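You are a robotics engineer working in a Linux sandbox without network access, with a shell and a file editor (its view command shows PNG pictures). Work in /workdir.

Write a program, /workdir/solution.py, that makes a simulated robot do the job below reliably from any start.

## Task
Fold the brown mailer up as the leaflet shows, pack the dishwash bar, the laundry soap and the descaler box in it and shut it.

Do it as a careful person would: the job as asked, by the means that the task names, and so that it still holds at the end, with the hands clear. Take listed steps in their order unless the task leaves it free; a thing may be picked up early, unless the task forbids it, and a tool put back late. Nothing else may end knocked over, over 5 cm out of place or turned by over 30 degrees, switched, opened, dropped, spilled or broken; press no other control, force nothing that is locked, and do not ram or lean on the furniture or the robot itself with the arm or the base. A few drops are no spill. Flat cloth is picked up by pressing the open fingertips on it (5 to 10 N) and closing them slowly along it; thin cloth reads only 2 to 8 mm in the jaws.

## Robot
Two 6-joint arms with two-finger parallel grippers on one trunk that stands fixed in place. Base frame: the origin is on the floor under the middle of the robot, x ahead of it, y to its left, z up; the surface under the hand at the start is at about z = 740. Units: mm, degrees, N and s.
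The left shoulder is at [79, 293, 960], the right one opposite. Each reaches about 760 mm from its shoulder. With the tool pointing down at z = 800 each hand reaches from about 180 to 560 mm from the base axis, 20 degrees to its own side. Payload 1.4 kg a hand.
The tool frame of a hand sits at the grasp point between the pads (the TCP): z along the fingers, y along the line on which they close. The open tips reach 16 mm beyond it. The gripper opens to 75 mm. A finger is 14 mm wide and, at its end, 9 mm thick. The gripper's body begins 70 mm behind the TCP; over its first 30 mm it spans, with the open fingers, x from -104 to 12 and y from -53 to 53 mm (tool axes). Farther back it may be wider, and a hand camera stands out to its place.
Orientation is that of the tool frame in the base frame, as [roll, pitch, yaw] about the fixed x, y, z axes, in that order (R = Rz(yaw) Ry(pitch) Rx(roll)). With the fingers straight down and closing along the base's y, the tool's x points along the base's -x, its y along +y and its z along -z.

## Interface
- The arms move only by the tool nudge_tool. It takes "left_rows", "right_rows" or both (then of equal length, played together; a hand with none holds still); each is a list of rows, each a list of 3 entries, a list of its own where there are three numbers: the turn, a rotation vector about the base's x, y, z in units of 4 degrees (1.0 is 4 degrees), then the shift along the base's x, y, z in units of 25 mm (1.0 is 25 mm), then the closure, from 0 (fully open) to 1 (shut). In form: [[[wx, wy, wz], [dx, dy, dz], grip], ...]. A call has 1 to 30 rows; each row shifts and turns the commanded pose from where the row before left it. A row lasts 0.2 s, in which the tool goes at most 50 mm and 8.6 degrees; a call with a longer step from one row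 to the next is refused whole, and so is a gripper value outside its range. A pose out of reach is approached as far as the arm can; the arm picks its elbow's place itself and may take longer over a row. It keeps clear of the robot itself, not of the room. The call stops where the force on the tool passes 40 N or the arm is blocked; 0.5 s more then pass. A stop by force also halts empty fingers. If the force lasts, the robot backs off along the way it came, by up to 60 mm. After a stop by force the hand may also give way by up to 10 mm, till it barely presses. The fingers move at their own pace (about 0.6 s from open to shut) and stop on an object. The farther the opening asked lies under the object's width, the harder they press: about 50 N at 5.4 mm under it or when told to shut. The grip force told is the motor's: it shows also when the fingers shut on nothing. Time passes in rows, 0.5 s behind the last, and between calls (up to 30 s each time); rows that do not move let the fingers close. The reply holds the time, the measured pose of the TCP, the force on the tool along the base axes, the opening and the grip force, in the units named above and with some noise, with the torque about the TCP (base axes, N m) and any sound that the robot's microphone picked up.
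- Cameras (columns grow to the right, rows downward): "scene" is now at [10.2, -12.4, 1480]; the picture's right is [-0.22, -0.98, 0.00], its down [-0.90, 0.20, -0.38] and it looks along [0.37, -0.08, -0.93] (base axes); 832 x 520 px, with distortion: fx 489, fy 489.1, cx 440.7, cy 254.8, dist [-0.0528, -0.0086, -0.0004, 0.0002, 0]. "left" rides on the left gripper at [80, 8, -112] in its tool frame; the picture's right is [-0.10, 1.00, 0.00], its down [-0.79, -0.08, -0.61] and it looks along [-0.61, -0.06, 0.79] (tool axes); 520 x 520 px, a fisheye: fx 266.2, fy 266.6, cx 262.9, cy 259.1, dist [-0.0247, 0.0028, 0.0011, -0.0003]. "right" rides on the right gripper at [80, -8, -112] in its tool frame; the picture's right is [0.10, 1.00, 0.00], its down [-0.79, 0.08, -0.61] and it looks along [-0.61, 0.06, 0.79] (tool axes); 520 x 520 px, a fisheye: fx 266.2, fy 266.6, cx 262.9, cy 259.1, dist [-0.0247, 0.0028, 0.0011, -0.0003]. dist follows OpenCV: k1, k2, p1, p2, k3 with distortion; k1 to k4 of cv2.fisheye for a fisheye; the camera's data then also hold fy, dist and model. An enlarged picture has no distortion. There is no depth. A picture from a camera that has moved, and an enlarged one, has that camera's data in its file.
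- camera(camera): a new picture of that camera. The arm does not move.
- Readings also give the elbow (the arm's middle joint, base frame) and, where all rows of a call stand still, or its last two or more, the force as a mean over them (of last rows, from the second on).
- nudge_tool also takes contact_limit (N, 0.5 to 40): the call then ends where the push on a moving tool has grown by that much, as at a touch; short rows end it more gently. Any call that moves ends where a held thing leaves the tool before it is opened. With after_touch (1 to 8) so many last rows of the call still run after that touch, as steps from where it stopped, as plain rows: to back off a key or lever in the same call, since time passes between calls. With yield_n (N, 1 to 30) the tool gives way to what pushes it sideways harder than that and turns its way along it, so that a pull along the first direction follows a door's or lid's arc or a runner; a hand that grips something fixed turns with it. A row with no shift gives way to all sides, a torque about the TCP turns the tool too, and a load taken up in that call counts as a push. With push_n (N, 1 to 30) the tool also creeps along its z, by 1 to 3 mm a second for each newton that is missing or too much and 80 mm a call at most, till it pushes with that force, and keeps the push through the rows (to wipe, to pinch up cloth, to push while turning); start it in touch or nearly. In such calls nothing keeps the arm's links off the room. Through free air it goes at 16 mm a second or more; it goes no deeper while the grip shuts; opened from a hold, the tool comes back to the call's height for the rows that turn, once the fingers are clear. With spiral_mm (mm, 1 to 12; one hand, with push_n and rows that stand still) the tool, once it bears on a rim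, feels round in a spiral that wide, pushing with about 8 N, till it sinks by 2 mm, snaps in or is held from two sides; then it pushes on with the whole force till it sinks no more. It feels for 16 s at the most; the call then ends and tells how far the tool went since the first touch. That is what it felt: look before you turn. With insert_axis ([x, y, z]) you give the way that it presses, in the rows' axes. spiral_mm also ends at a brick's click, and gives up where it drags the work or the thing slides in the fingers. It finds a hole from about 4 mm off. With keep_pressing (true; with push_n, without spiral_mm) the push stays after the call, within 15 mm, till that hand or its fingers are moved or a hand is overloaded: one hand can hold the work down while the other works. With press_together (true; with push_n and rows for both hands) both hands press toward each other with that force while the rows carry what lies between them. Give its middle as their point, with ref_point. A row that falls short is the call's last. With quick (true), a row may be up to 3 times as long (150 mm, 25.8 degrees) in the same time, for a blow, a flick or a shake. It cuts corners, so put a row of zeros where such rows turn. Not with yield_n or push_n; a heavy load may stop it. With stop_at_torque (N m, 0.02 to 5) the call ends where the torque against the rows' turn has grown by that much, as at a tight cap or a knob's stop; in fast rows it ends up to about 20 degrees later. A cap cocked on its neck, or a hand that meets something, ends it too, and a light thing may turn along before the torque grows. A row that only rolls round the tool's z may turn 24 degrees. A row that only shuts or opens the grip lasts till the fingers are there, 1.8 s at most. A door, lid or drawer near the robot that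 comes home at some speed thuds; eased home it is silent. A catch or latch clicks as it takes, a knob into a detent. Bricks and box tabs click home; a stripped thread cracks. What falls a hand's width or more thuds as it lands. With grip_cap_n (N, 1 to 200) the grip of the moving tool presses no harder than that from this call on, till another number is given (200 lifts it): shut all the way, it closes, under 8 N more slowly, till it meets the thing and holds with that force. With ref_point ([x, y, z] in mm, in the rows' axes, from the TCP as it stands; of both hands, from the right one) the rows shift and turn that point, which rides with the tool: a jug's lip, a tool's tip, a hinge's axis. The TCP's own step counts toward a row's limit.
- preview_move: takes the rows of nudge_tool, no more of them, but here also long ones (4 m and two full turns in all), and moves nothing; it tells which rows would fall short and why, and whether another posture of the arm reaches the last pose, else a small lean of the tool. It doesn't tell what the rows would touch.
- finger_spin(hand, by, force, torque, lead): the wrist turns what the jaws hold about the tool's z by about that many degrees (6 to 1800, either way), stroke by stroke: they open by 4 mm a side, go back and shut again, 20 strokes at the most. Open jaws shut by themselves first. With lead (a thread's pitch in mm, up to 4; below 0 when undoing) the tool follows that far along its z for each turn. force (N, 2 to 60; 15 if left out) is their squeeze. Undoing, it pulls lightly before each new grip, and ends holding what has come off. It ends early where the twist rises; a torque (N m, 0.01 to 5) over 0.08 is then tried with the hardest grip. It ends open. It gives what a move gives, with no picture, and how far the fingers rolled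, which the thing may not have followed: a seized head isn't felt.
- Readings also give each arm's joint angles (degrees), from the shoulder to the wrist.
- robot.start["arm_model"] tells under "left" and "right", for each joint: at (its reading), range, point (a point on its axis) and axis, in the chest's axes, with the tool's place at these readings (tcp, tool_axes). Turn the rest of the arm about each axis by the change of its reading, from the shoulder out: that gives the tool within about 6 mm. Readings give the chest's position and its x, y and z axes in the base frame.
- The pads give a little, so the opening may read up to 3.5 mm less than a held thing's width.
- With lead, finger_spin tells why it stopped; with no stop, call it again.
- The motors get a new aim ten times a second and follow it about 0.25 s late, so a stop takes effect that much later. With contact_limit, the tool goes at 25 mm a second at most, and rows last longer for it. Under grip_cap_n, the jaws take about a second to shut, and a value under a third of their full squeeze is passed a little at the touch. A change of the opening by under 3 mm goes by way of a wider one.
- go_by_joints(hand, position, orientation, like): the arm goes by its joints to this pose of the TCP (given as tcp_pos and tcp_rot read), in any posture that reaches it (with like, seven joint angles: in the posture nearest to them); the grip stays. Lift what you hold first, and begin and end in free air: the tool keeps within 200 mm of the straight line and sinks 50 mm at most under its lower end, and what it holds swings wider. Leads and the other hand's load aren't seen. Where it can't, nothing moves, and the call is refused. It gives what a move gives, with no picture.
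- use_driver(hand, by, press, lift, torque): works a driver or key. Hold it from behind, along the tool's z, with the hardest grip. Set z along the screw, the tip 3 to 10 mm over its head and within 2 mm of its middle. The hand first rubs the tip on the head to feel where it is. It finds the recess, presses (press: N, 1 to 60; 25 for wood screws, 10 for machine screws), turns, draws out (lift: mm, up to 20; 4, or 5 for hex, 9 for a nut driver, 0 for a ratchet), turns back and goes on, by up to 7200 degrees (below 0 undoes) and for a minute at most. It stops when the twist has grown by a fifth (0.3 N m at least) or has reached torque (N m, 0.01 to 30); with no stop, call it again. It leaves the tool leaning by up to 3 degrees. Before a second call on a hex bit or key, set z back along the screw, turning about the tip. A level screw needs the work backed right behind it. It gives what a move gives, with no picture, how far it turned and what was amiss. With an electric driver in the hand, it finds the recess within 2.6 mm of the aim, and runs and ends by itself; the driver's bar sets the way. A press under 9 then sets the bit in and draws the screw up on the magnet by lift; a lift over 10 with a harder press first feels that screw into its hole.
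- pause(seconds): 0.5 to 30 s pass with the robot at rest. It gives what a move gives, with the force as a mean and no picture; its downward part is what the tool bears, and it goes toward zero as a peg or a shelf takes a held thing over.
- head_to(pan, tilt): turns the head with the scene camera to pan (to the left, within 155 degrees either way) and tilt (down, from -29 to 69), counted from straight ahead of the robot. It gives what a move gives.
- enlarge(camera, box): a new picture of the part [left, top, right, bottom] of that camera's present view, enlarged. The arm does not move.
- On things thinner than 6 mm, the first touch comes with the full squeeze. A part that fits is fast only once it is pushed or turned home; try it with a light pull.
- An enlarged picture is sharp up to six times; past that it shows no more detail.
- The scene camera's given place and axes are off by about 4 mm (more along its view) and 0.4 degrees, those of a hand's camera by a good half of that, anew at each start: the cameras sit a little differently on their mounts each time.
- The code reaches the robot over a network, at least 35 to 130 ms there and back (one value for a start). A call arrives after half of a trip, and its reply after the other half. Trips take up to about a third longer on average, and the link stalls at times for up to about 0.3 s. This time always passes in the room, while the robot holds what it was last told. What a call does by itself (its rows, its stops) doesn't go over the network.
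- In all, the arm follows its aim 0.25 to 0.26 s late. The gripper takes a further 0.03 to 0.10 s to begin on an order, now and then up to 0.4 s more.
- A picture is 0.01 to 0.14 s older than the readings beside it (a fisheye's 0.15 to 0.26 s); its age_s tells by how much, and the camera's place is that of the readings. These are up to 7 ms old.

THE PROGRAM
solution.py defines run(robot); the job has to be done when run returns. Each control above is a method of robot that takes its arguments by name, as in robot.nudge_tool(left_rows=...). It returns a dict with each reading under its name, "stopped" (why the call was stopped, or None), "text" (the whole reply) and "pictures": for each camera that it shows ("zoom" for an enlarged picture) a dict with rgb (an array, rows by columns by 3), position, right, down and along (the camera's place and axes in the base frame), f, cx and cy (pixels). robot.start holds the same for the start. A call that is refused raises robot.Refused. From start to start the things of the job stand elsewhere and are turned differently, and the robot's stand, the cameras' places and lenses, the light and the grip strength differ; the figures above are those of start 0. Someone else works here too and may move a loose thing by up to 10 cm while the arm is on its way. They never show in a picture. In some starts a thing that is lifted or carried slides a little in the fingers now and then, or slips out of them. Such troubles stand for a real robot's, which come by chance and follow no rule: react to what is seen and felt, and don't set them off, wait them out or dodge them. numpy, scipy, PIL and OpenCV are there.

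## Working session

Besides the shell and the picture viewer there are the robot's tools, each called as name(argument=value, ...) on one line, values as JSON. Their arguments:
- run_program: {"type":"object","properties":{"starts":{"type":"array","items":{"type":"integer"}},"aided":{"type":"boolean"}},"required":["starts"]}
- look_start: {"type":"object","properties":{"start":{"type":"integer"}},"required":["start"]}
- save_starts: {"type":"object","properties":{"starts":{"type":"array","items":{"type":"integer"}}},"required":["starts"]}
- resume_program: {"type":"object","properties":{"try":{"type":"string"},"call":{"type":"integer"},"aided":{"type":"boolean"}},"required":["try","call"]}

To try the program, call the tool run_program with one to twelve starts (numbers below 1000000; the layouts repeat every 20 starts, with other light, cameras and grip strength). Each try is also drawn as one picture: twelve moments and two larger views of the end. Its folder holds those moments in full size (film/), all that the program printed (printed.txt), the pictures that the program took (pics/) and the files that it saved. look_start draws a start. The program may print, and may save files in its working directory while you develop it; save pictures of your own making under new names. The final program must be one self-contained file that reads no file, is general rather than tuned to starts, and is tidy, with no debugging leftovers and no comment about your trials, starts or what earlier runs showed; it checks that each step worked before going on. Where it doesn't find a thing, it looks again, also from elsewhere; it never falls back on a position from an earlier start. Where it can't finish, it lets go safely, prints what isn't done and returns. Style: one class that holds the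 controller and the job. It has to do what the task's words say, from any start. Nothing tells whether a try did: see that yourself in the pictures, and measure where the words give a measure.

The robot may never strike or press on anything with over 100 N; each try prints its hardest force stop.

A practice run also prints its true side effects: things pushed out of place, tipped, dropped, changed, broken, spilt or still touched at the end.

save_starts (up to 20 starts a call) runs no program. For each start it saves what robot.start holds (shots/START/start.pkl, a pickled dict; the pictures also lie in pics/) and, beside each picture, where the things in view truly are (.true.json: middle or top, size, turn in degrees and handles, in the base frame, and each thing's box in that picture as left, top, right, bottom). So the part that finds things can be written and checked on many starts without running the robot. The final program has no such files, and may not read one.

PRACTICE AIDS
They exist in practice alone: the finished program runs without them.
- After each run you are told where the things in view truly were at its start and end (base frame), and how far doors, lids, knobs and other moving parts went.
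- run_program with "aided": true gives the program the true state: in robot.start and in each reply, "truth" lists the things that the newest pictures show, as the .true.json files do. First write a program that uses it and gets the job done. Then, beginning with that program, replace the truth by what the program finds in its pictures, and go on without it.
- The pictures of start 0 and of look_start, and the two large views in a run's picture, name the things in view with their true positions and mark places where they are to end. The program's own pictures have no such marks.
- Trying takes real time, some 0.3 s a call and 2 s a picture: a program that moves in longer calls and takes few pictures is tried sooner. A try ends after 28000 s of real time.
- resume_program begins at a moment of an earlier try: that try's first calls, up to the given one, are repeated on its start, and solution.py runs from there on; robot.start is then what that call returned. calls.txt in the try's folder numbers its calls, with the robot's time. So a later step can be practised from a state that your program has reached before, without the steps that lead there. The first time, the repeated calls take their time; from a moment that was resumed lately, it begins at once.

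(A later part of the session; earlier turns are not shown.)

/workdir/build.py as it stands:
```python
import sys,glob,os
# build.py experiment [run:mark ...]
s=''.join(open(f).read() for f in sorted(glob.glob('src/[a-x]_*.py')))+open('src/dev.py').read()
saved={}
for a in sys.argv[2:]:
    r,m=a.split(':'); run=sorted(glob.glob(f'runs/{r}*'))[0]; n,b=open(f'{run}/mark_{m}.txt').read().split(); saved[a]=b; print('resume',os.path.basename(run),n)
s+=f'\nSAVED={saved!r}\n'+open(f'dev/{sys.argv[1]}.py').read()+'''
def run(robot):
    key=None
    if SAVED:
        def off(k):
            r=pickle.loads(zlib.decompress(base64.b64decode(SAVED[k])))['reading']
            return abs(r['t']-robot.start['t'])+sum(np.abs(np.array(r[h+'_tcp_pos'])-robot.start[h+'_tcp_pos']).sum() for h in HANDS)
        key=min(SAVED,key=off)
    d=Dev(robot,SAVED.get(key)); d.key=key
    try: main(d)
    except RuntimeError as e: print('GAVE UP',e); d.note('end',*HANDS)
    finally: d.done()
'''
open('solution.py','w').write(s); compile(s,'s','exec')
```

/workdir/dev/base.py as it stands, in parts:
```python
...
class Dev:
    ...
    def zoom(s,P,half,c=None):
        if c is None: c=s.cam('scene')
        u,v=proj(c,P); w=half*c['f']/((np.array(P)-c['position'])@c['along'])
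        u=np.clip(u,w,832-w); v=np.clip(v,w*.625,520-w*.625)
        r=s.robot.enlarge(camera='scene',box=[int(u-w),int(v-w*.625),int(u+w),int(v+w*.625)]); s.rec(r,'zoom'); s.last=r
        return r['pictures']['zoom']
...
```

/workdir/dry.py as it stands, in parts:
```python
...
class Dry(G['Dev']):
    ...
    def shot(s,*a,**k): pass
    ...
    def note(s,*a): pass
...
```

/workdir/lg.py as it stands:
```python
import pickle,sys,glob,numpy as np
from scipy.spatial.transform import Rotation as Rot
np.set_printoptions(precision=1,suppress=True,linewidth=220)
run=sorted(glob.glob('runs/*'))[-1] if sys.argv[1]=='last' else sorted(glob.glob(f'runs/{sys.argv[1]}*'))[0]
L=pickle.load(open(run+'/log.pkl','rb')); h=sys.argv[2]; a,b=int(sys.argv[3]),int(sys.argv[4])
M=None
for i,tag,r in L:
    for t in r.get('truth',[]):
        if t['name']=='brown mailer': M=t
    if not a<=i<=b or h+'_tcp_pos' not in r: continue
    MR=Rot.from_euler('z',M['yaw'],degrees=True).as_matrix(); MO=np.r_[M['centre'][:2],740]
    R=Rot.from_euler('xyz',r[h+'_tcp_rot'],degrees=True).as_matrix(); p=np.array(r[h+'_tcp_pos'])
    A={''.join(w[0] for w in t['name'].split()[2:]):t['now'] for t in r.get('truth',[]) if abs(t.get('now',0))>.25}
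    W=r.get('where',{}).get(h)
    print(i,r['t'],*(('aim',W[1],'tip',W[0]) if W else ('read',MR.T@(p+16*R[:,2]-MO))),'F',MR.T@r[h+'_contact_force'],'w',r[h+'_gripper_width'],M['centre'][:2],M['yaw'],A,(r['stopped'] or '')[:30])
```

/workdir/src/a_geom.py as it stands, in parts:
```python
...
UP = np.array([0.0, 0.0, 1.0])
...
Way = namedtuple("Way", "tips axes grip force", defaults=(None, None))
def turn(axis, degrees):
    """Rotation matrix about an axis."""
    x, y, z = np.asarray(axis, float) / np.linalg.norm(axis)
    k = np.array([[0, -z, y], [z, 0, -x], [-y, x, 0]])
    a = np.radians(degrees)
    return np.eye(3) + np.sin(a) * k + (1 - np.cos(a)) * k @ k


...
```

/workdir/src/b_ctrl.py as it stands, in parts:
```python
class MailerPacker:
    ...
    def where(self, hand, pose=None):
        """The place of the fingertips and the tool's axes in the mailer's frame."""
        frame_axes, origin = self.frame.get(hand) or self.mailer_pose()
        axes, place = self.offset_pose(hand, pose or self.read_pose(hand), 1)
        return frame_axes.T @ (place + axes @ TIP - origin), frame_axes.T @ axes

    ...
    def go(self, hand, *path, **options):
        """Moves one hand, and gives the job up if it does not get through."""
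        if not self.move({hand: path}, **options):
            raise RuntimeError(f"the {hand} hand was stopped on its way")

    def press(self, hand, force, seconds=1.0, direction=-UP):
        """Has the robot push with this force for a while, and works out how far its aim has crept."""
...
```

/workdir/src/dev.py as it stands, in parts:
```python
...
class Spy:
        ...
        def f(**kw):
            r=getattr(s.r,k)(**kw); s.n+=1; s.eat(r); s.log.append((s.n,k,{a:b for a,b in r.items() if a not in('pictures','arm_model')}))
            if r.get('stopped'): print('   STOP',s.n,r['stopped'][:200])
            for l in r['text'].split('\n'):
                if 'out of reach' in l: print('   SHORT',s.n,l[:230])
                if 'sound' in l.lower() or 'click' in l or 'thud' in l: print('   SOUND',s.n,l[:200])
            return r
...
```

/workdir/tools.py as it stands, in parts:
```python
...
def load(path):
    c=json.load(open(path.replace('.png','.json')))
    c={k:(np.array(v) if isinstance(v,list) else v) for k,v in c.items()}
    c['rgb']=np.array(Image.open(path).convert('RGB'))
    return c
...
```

```bash
cd /workdir && ls runs/077_start14/*.jpg; python3 lg.py 077 right 158 172 | cut -c1-200; python3 lg.py 077 left 160 166 | cut -c1-110; cat > tmp/m.py <<'E'
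import sys,glob
from PIL import Image
run=sorted(glob.glob(f'runs/{sys.argv[1]}*'))[0]; w=int(sys.argv[2]); ims=[Image.open(f'{run}/f{int(n):03d}.jpg') for n in sys.argv[3:]]
ims=[i.resize((w,int(w*i.height/i.width)),Image.LANCZOS) for i in ims]; c=min(3,len(ims)); H=max(i.height for i in ims)
W=Image.new('RGB',(w*c,H*((len(ims)+c-1)//c)))
for k,i in enumerate(ims): W.paste(i,(k%c*w,k//c*H))
W.save('tmp/m.png')
E
python3 tmp/m.py 077 520 150 $(ls runs/077_start14/f1[56]*.jpg | tail -1 | grep -o '[0-9]*\.jpg' | cut -c1-3) 172
```

```text
runs/077_start14/f135.jpg
runs/077_start14/f150.jpg
runs/077_start14/f155.jpg
runs/077_start14/f167.jpg
runs/077_start14/f172.jpg
runs/077_start14/f173.jpg
runs/077_start14/f174.jpg
runs/077_start14/f184.jpg
runs/077_start14/f185.jpg
runs/077_start14/f186.jpg
158 257.3 aim [141.7  -1.8  -6.4] tip [130.2  -9.2   2.2] F [ 1.8 -1.3 17.7] w 0.0 [369.0, -153.0] -105.0 {'rwt': 0.3, 'rfe': -12.3, 'lbe': 86.6, 'rbe': -18.5, 'lfe': 86.5, 'llw': 95.4, 'bw': 75.7} 
159 258.8 aim [130.2  -9.2 150. ] tip [129.6  -9.1 147.9] F [ 0.8  0.7 -1.4] w 0.0 [369.0, -154.0] -104.0 {'lbe': 86.0, 'lfe': 86.5, 'llw': 95.4, 'bw': 75.5, 'rfe': -12.3, 'rbe': -18.2, 'fw': 82.0} 
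160 260.2 aim [230.   0. 150.] tip [229.3   0.3 148.1] F [-0.1 -2.1 -0.6] w 0.0 [369.0, -154.0] -104.0 {'lbe': 86.0, 'lfe': 86.5, 'llw': 95.4, 'bw': 75.5, 'fw': 82.0, 'l': -71.5, 'rwt': 0.3} 
161 261.1 aim [230.   0. 150.] tip [229.1   0.5 148.2] F [-0.8 -0.5 -0.4] w 0.0 [369.0, -154.0] -104.0 {'lbe': 86.0, 'lfe': 86.5, 'llw': 95.4, 'bw': 75.5, 'rwt': 0.3, 'rfe': -12.3, 'l': -71.5} 
162 263.4 aim [230.   0. 150.] tip [229.2   0.5 148.2] F [-1.1  0.2 -0.2] w 0.0 [369.0, -154.0] -104.0 {'lfe': 86.5, 'lbe': 86.0, 'fw': 82.0, 'bw': 75.5, 'llw': 95.4, 'rwt': 0.3, 'rfe': -12.3} 
163 264.4 aim [230.   0. 150.] tip [229.2   0.6 148.2] F [ 0.2 -0.5  0.9] w 0.0 [369.0, -154.0] -104.0 {'lfe': 86.5, 'lbe': 86.0, 'fw': 82.0, 'bw': 75.5, 'rwt': 0.3, 'llw': 95.4, 'rfe': -12.3} 
164 265.4 aim [230.   0. 150.] tip [229.1   1.1 147.9] F [-0.3 -1.7  0. ] w 0.0 [369.0, -154.0] -104.0 {'lfe': 86.5, 'lbe': 86.0, 'fw': 82.0, 'bw': 75.5, 'rwt': 0.3, 'llw': 95.4, 'rfe': -12.3} 
165 267.1 read [234.5  -1.7 146.4] F [ 0.2 -1.  -0.1] w 0.0 [369.0, -154.0] -104.0 {'lfe': 86.5, 'lbe': 86.0, 'fw': 82.0, 'bw': 75.5, 'rwt': 0.3, 'llw': 95.4, 'rfe': -12.3} 
166 269.6 aim [ 124.2 -109.6  100. ] tip [ 123.4 -108.7   96.7] F [ 0.4 -0.1  0.8] w 0.0 [369.0, -154.0] -104.0 {'lfe': 86.5, 'lbe': 86.0, 'rfe': -12.3, 'fw': 82.0, 'bw': 75.5, 'rwt': 0.3} 
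168 274.7 aim [ 67.5 -42.2  26.5] tip [115.6 -56.8  32.5] F [12.5 -2.2  2. ] w 0.0 [407.0, -144.0] -91.0 {'rfe': 3.4, 'lwt': 0.6, 'lbe': 86.2, 'lfe': 86.1, 'fw': 41.2, 'bw': 73.1, 'llw': 95.2, 'rbe': 
169 276.1 aim [103.1 -17.7  22.9] tip [120.6 -46.8  27.1] F [ 2.4 -7.5  6.9] w 0.0 [414.0, -144.0] -88.0 {'rfe': -3.0, 'lwt': 0.6, 'lbe': 93.6, 'lfe': 86.1, 'fw': 37.0, 'bw': 73.0, 'llw': 95.2, 'rbe':
170 277.1 aim [120.6 -46.8 100. ] tip [120.9 -46.6  99.3] F [ 0.4 -1.2 -0.6] w 0.0 [414.0, -144.0] -88.0 {'lwt': 0.6, 'lfe': 86.1, 'lbe': 93.8, 'rfe': -4.3, 'fw': 63.1, 'bw': 73.0, 'llw': 95.2, 'l': -
171 278.6 aim [133.7 117.1 100. ] tip [134.5 120.1  99.3] F [-0.9 -3.2 -0.2] w 0.0 [414.0, -144.0] -88.0 {'lwt': 0.6, 'lfe': 86.1, 'lbe': 93.9, 'rbe': -15.1, 'rlw': 89.9, 'rfe': -4.3, 'fw': 63.2, 'bw'
160 260.2 aim [-103.1   31.4  100. ] tip [-104.5   29.8   99.9] F [-0.   0.1 -1. ] w 0.0 [369.0, -154.0] -104.
161 261.1 aim [-104.5   29.8  140. ] tip [-105.2   30.5  139.8] F [-1.5 -1.4  0. ] w 0.0 [369.0, -154.0] -104.
162 263.4 aim [-130.  -10.   17.] tip [-130.4   -8.3   20.5] F [-0.1 -0.1  1. ] w 0.0 [369.0, -154.0] -104.0 {
163 264.4 aim [-130.  -10.   -0.] tip [-129.1  -10.4    5.6] F [-0.5  1.5  3.9] w 0.0 [369.0, -154.0] -104.0 {
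164 265.4 aim [-145.    -9.2   -9.3] tip [-132.3   -9.4    3.4] F [1.6 1.5 8.4] w 0.0 [369.0, -154.0] -104.0 {
165 267.1 read [-128.5   -7.9    6.5] F [-1.1 -1.3 15. ] w 0.0 [369.0, -154.0] -104.0 {'lfe': 86.5, 'lbe': 86.
166 269.6 aim [-145.    -9.2  -13.1] tip [-132.    -9.9    1.6] F [ 0.3 -1.5 14.5] w 0.0 [369.0, -154.0] -104.
```

View /workdir/tmp/m.png

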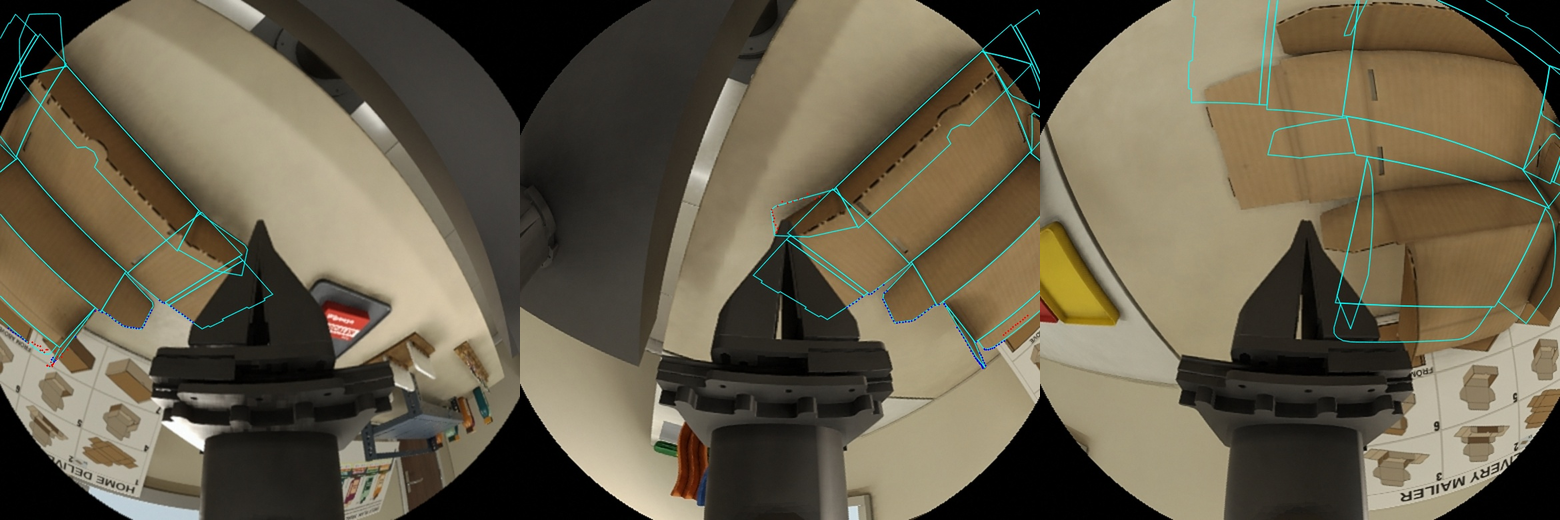

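```bash
cd /workdir && ls runs/076_start14/pics | tr '\n' ' ' | cut -c1-600; ls runs/075_start14/v*.pkl | tr '\n' ' '; python3 - <<'E'
import pickle,glob,cv2,numpy as np
a=pickle.load(open('runs/075_start14/'+sorted(f.split('/')[-1] for f in glob.glob('runs/075_start14/v*.pkl'))[-2],'rb'))[0]['rgb']
b=pickle.load(open('runs/075_start14/v184.pkl','rb'))[0]['rgb']
z=cv2.imread(sorted(glob.glob('runs/076_start14/pics/*zoom.png'))[-1])[...,::-1]
W=np.vstack([np.hstack([cv2.resize(np.asarray(x)[:420],(728,588),interpolation=cv2.INTER_CUBIC) for x in (a,b)]),np.pad(z,((0,0),(0,1456-z.shape[1]),(0,0)))])
cv2.imwrite('tmp/m.png',W[...,::-1])
E
```

```text
253_right.json 253_right.png 257_scene.json 257_scene.png 258_zoom.json 258_zoom.png 260_scene.json 260_scene.png 261_zoom.json 261_zoom.png 263_scene.json 263_scene.png 264_zoom.json 264_zoom.png 266_scene.json 266_scene.png 267_zoom.json 267_zoom.png 269_scene.json 269_scene.png 270_zoom.json 270_zoom.png 272_scene.json 272_scene.png 273_zoom.json 273_zoom.png 275_scene.json 275_scene.png 276_zoom.json 276_zoom.png 278_scene.json 278_scene.png 279_zoom.json 279_zoom.png 281_scene.json 281_scene.png 282_zoom.json 282_zoom.png 284_scene.json 284_scene.png 285_zoom.json 285_zoom.png 287_scene.j
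runs/075_start14/v135.pkl runs/075_start14/v152.pkl runs/075_start14/v157.pkl runs/075_start14/v169.pkl runs/075_start14/v174.pkl runs/075_start14/v184.pkl runs/075_start14/v185.pkl runs/075_start14/v186.pkl runs/075_start14/v196.pkl runs/075_start14/v209.pkl runs/075_start14/v214.pkl 
```

View /workdir/tmp/m.png

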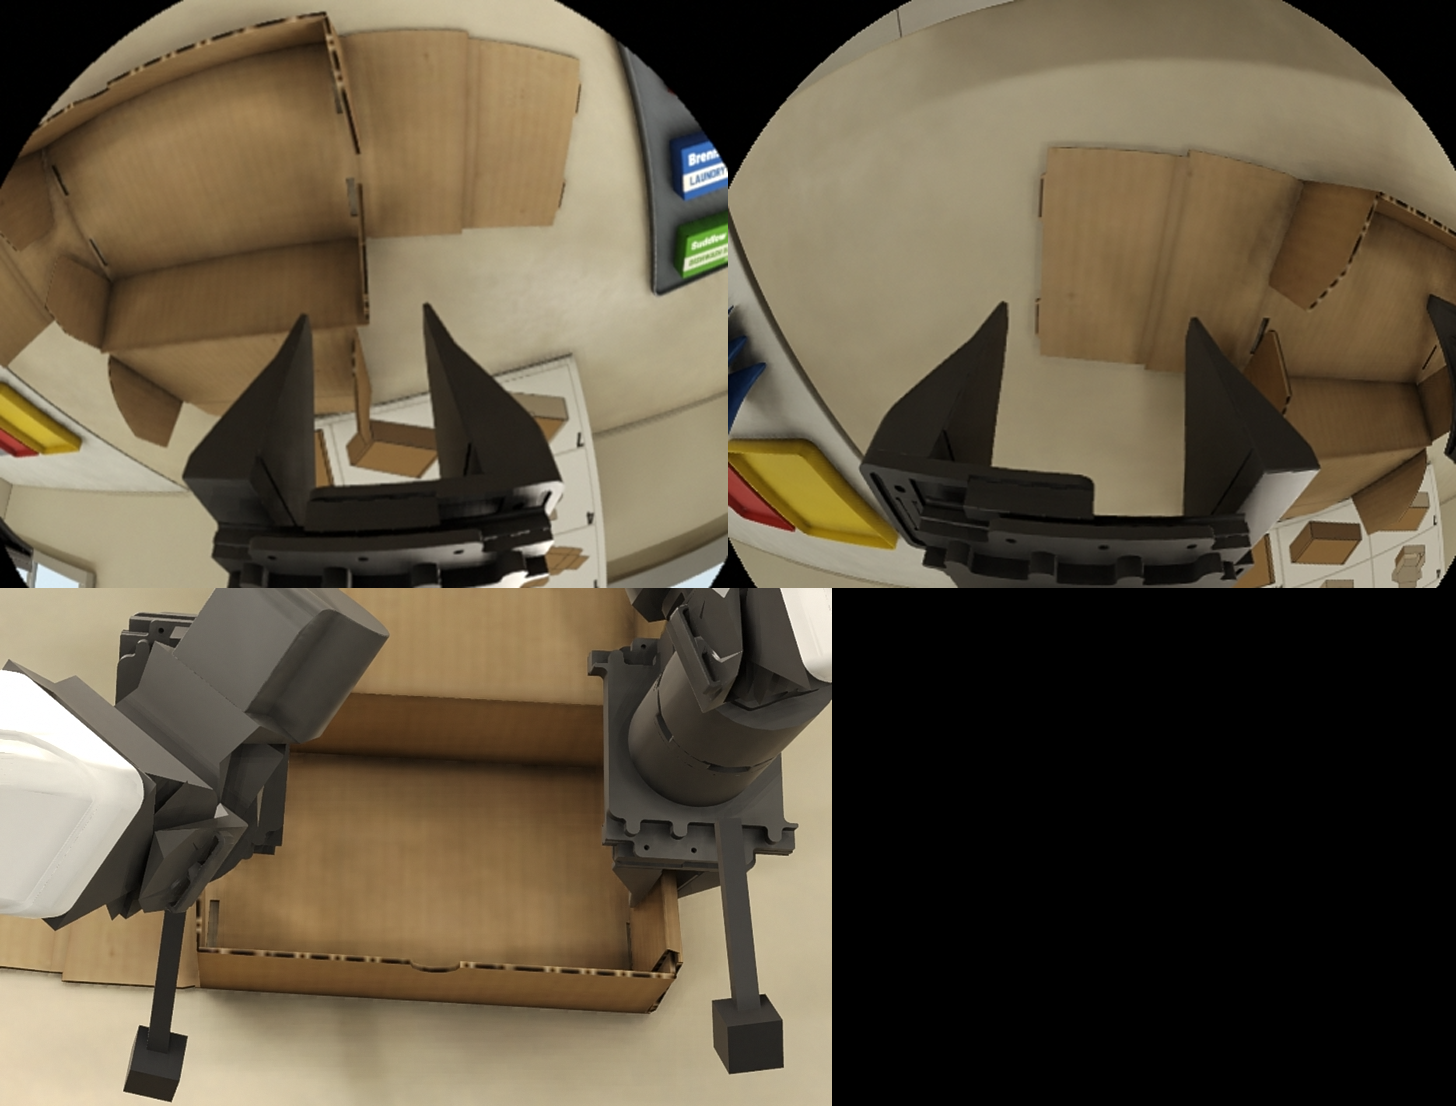

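```bash
cd /workdir && cat > dev/x2.py <<'E'
def main(d):
    h='right'
    for f in (12,22):
        d.press(h,f,2); d.shot(); d.note('p%d'%f,h)
    t,a=d.where(h)
    for k in (8,16):
        d.go(h,Way(t,turn([0,1,0],-k)@a,None,-15*UP),step=12); d.shot(); d.note('roll%d'%k,h)
    d.go(h,Way(d.where(h)[0],a,.8),step=12); d.shot(); d.note('open',h)
E
python3 build.py x2 076_start14:rolled; tail -1 runs/076_start14/calls.txt
```

```text
resume 076_start14 255
255 361.6 s enlarge
```

resume_program(try="076_start14", call=255, aided=true)

```text
start 14: the program ran to its end; ended at 372 s after 15 calls; force stops 0; side effects: parcel left back ear is still touched; parcel right inner is still touched; picture: runs/078_start14/film.png
truly, at the start (base frame, mm): brown mailer middle [324.0, -141.0, 741.0], turned -85.0 degrees; dishwash bar middle [511.0, 231.0, 752.0], turned 101.0 degrees; brown mailer inside top [328.0, -141.0, 743.0], turned -85.0 degrees; laundry soap middle [428.0, 210.0, 752.0], turned 104.0 degrees; descaler box middle [346.0, 190.0, 752.0], turned 107.0 degrees; brown mailer left outer wall middle [312.0, -2.0, 741.0], turned to 0.0 degrees (shut 90.0, open 0.0); brown mailer back wall middle [422.0, -132.0, 741.0], turned to -0.0 degrees (shut 90.0, open 0.0); brown mailer front wall middle [227.0, -150.0, 741.0], turned to 0.0 degrees (shut 90.0, open 0.0); brown mailer left wall top middle [309.0, 33.0, 741.0], turned to 0.0 degrees (shut 90.0, open 0.0); brown mailer left back ear middle [409.0, 2.0, 741.0], turned to 0.0 degrees (shut 90.0, open 0.0); brown mailer left front ear middle [216.0, -15.0, 741.0], turned to -0.0 degrees (shut 90.0, open 0.0); bath cleaner card middle [246.0, 574.0, 778.0], turned -90.0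 degrees; shelf divider middle [310.0, 397.0, 775.0], turned 0.0 degrees; brown mailer left inner wall middle [306.0, 67.0, 741.0], turned to 0.0 degrees (shut 90.0, open 0.0); shelf divider middle [360.0, 397.0, 775.0], turned 0.0 degrees; brown mailer right outer wall middle [336.0, -280.0, 741.0], turned to 0.0 degrees (shut 90.0, open 0.0)
truly, at the end (base frame, mm): brown mailer middle [370.0, -147.0, 741.0], turned -102.0 degrees; dishwash bar middle [511.0, 231.0, 752.0], turned 101.0 degrees; brown mailer inside top [374.0, -148.0, 743.0], turned -102.0 degrees; laundry soap middle [428.0, 210.0, 752.0], turned 104.0 degrees; descaler box middle [346.0, 190.0, 752.0], turned 107.0 degrees; brown mailer right outer wall middle [347.0, -253.0, 773.0], turned to 90.2 degrees (shut 90.0, open 0.0); brown mailer right inner wall middle [348.0, -245.0, 777.0], turned to 117.8 degrees (shut 90.0, open 0.0); brown mailer right front ear middle [308.0, -241.0, 775.0], turned to 89.8 degrees (shut 90.0, open 0.0); brown mailer left back ear middle [427.0, -52.0, 771.0], turned to 89.9 degrees (shut 90.0, open 0.0); brown mailer right wall top middle [347.0, -250.0, 806.0], turned to 58.3 degrees (shut 90.0, open 0.0); brown mailer right back ear middle [382.0, -257.0, 771.0], turned to 89.8 degrees (shut 90.0, open 0.0); brown mailer left front ear middle [353.0, -34.0, 775.0], turned to 86.3 degrees (shut 90.0, open 0.0); brown mailer left outer wall middle [399.0, -10.0, 742.0], turned to 0.2 degrees (shut 90.0, open 0.0); brown mailer left wall top middle [407.0, 24.0, 742.0], turned to 0.1 degrees (shut 90.0, open 0.0); brown mailer left inner wall middle [414.0, 57.0, 742.0], turned to 0.0 degrees (shut 90.0, open 0.0); brown mailer front wall middle [301.0, -132.0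, 773.0], turned to 83.1 degrees (shut 90.0, open 0.0)
truly, parts that move: brown mailer left outer wall turns from 90 (shut) to 0 (open) degrees: 0 at the start, 0 to 0.2 on the way, 0.2 at the end; brown mailer back wall turns from 90 (shut) to 0 (open) degrees: -0 at the start, -0 to 92 on the way, 92 at the end; brown mailer front wall turns from 90 (shut) to 0 (open) degrees: 0 at the start, 0 to 83.1 on the way, 83.1 at the end; brown mailer left wall top turns from 90 (shut) to 0 (open) degrees: 0 at the start, 0 to 0.1 on the way, 0.1 at the end; brown mailer left back ear turns from 90 (shut) to 0 (open) degrees: 0 at the start, 0 to 89.9 on the way, 89.9 at the end; brown mailer left front ear turns from 90 (shut) to 0 (open) degrees: -0 at the start, -0 to 86.4 on the way, 86.3 at the end; brown mailer left inner wall turns from 90 (shut) to 0 (open) degrees: 0 at the start, 0 to 0 on the way, 0 at the end; brown mailer right outer wall turns from 90 (shut) to 0 (open) degrees: 0 at the start, 0 to 90.6 on the way, 90.2 at the end
256 press 0.9 r:105,-10,18 lag0,0,2 F-2,-2,11 w8.1 rwt=59
258 p12 r:105,-10,18 lag0,0,2 F-2,-2,11 w8.1 
259 press 2.2 r:106,-11,17 lag1,-1,4 F-4,0,24 w8.1 
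261 p22 r:106,-11,17 lag1,-1,4 F-4,0,24 w8.1 
264 roll8 r:98,-11,17 lag-6,4,3 F12,-1,23 w10.3 riw=120 lbe=90 rwt=60 M=(370,-147,-102,0)
267 roll16 r:100,-11,16 lag3,0,5 F13,1,24 w17.4 riw=119 rwt=61
270 open r:98,-11,17 lag-2,1,0 F-3,2,-1 w15.0 riw=118 rwt=58
```

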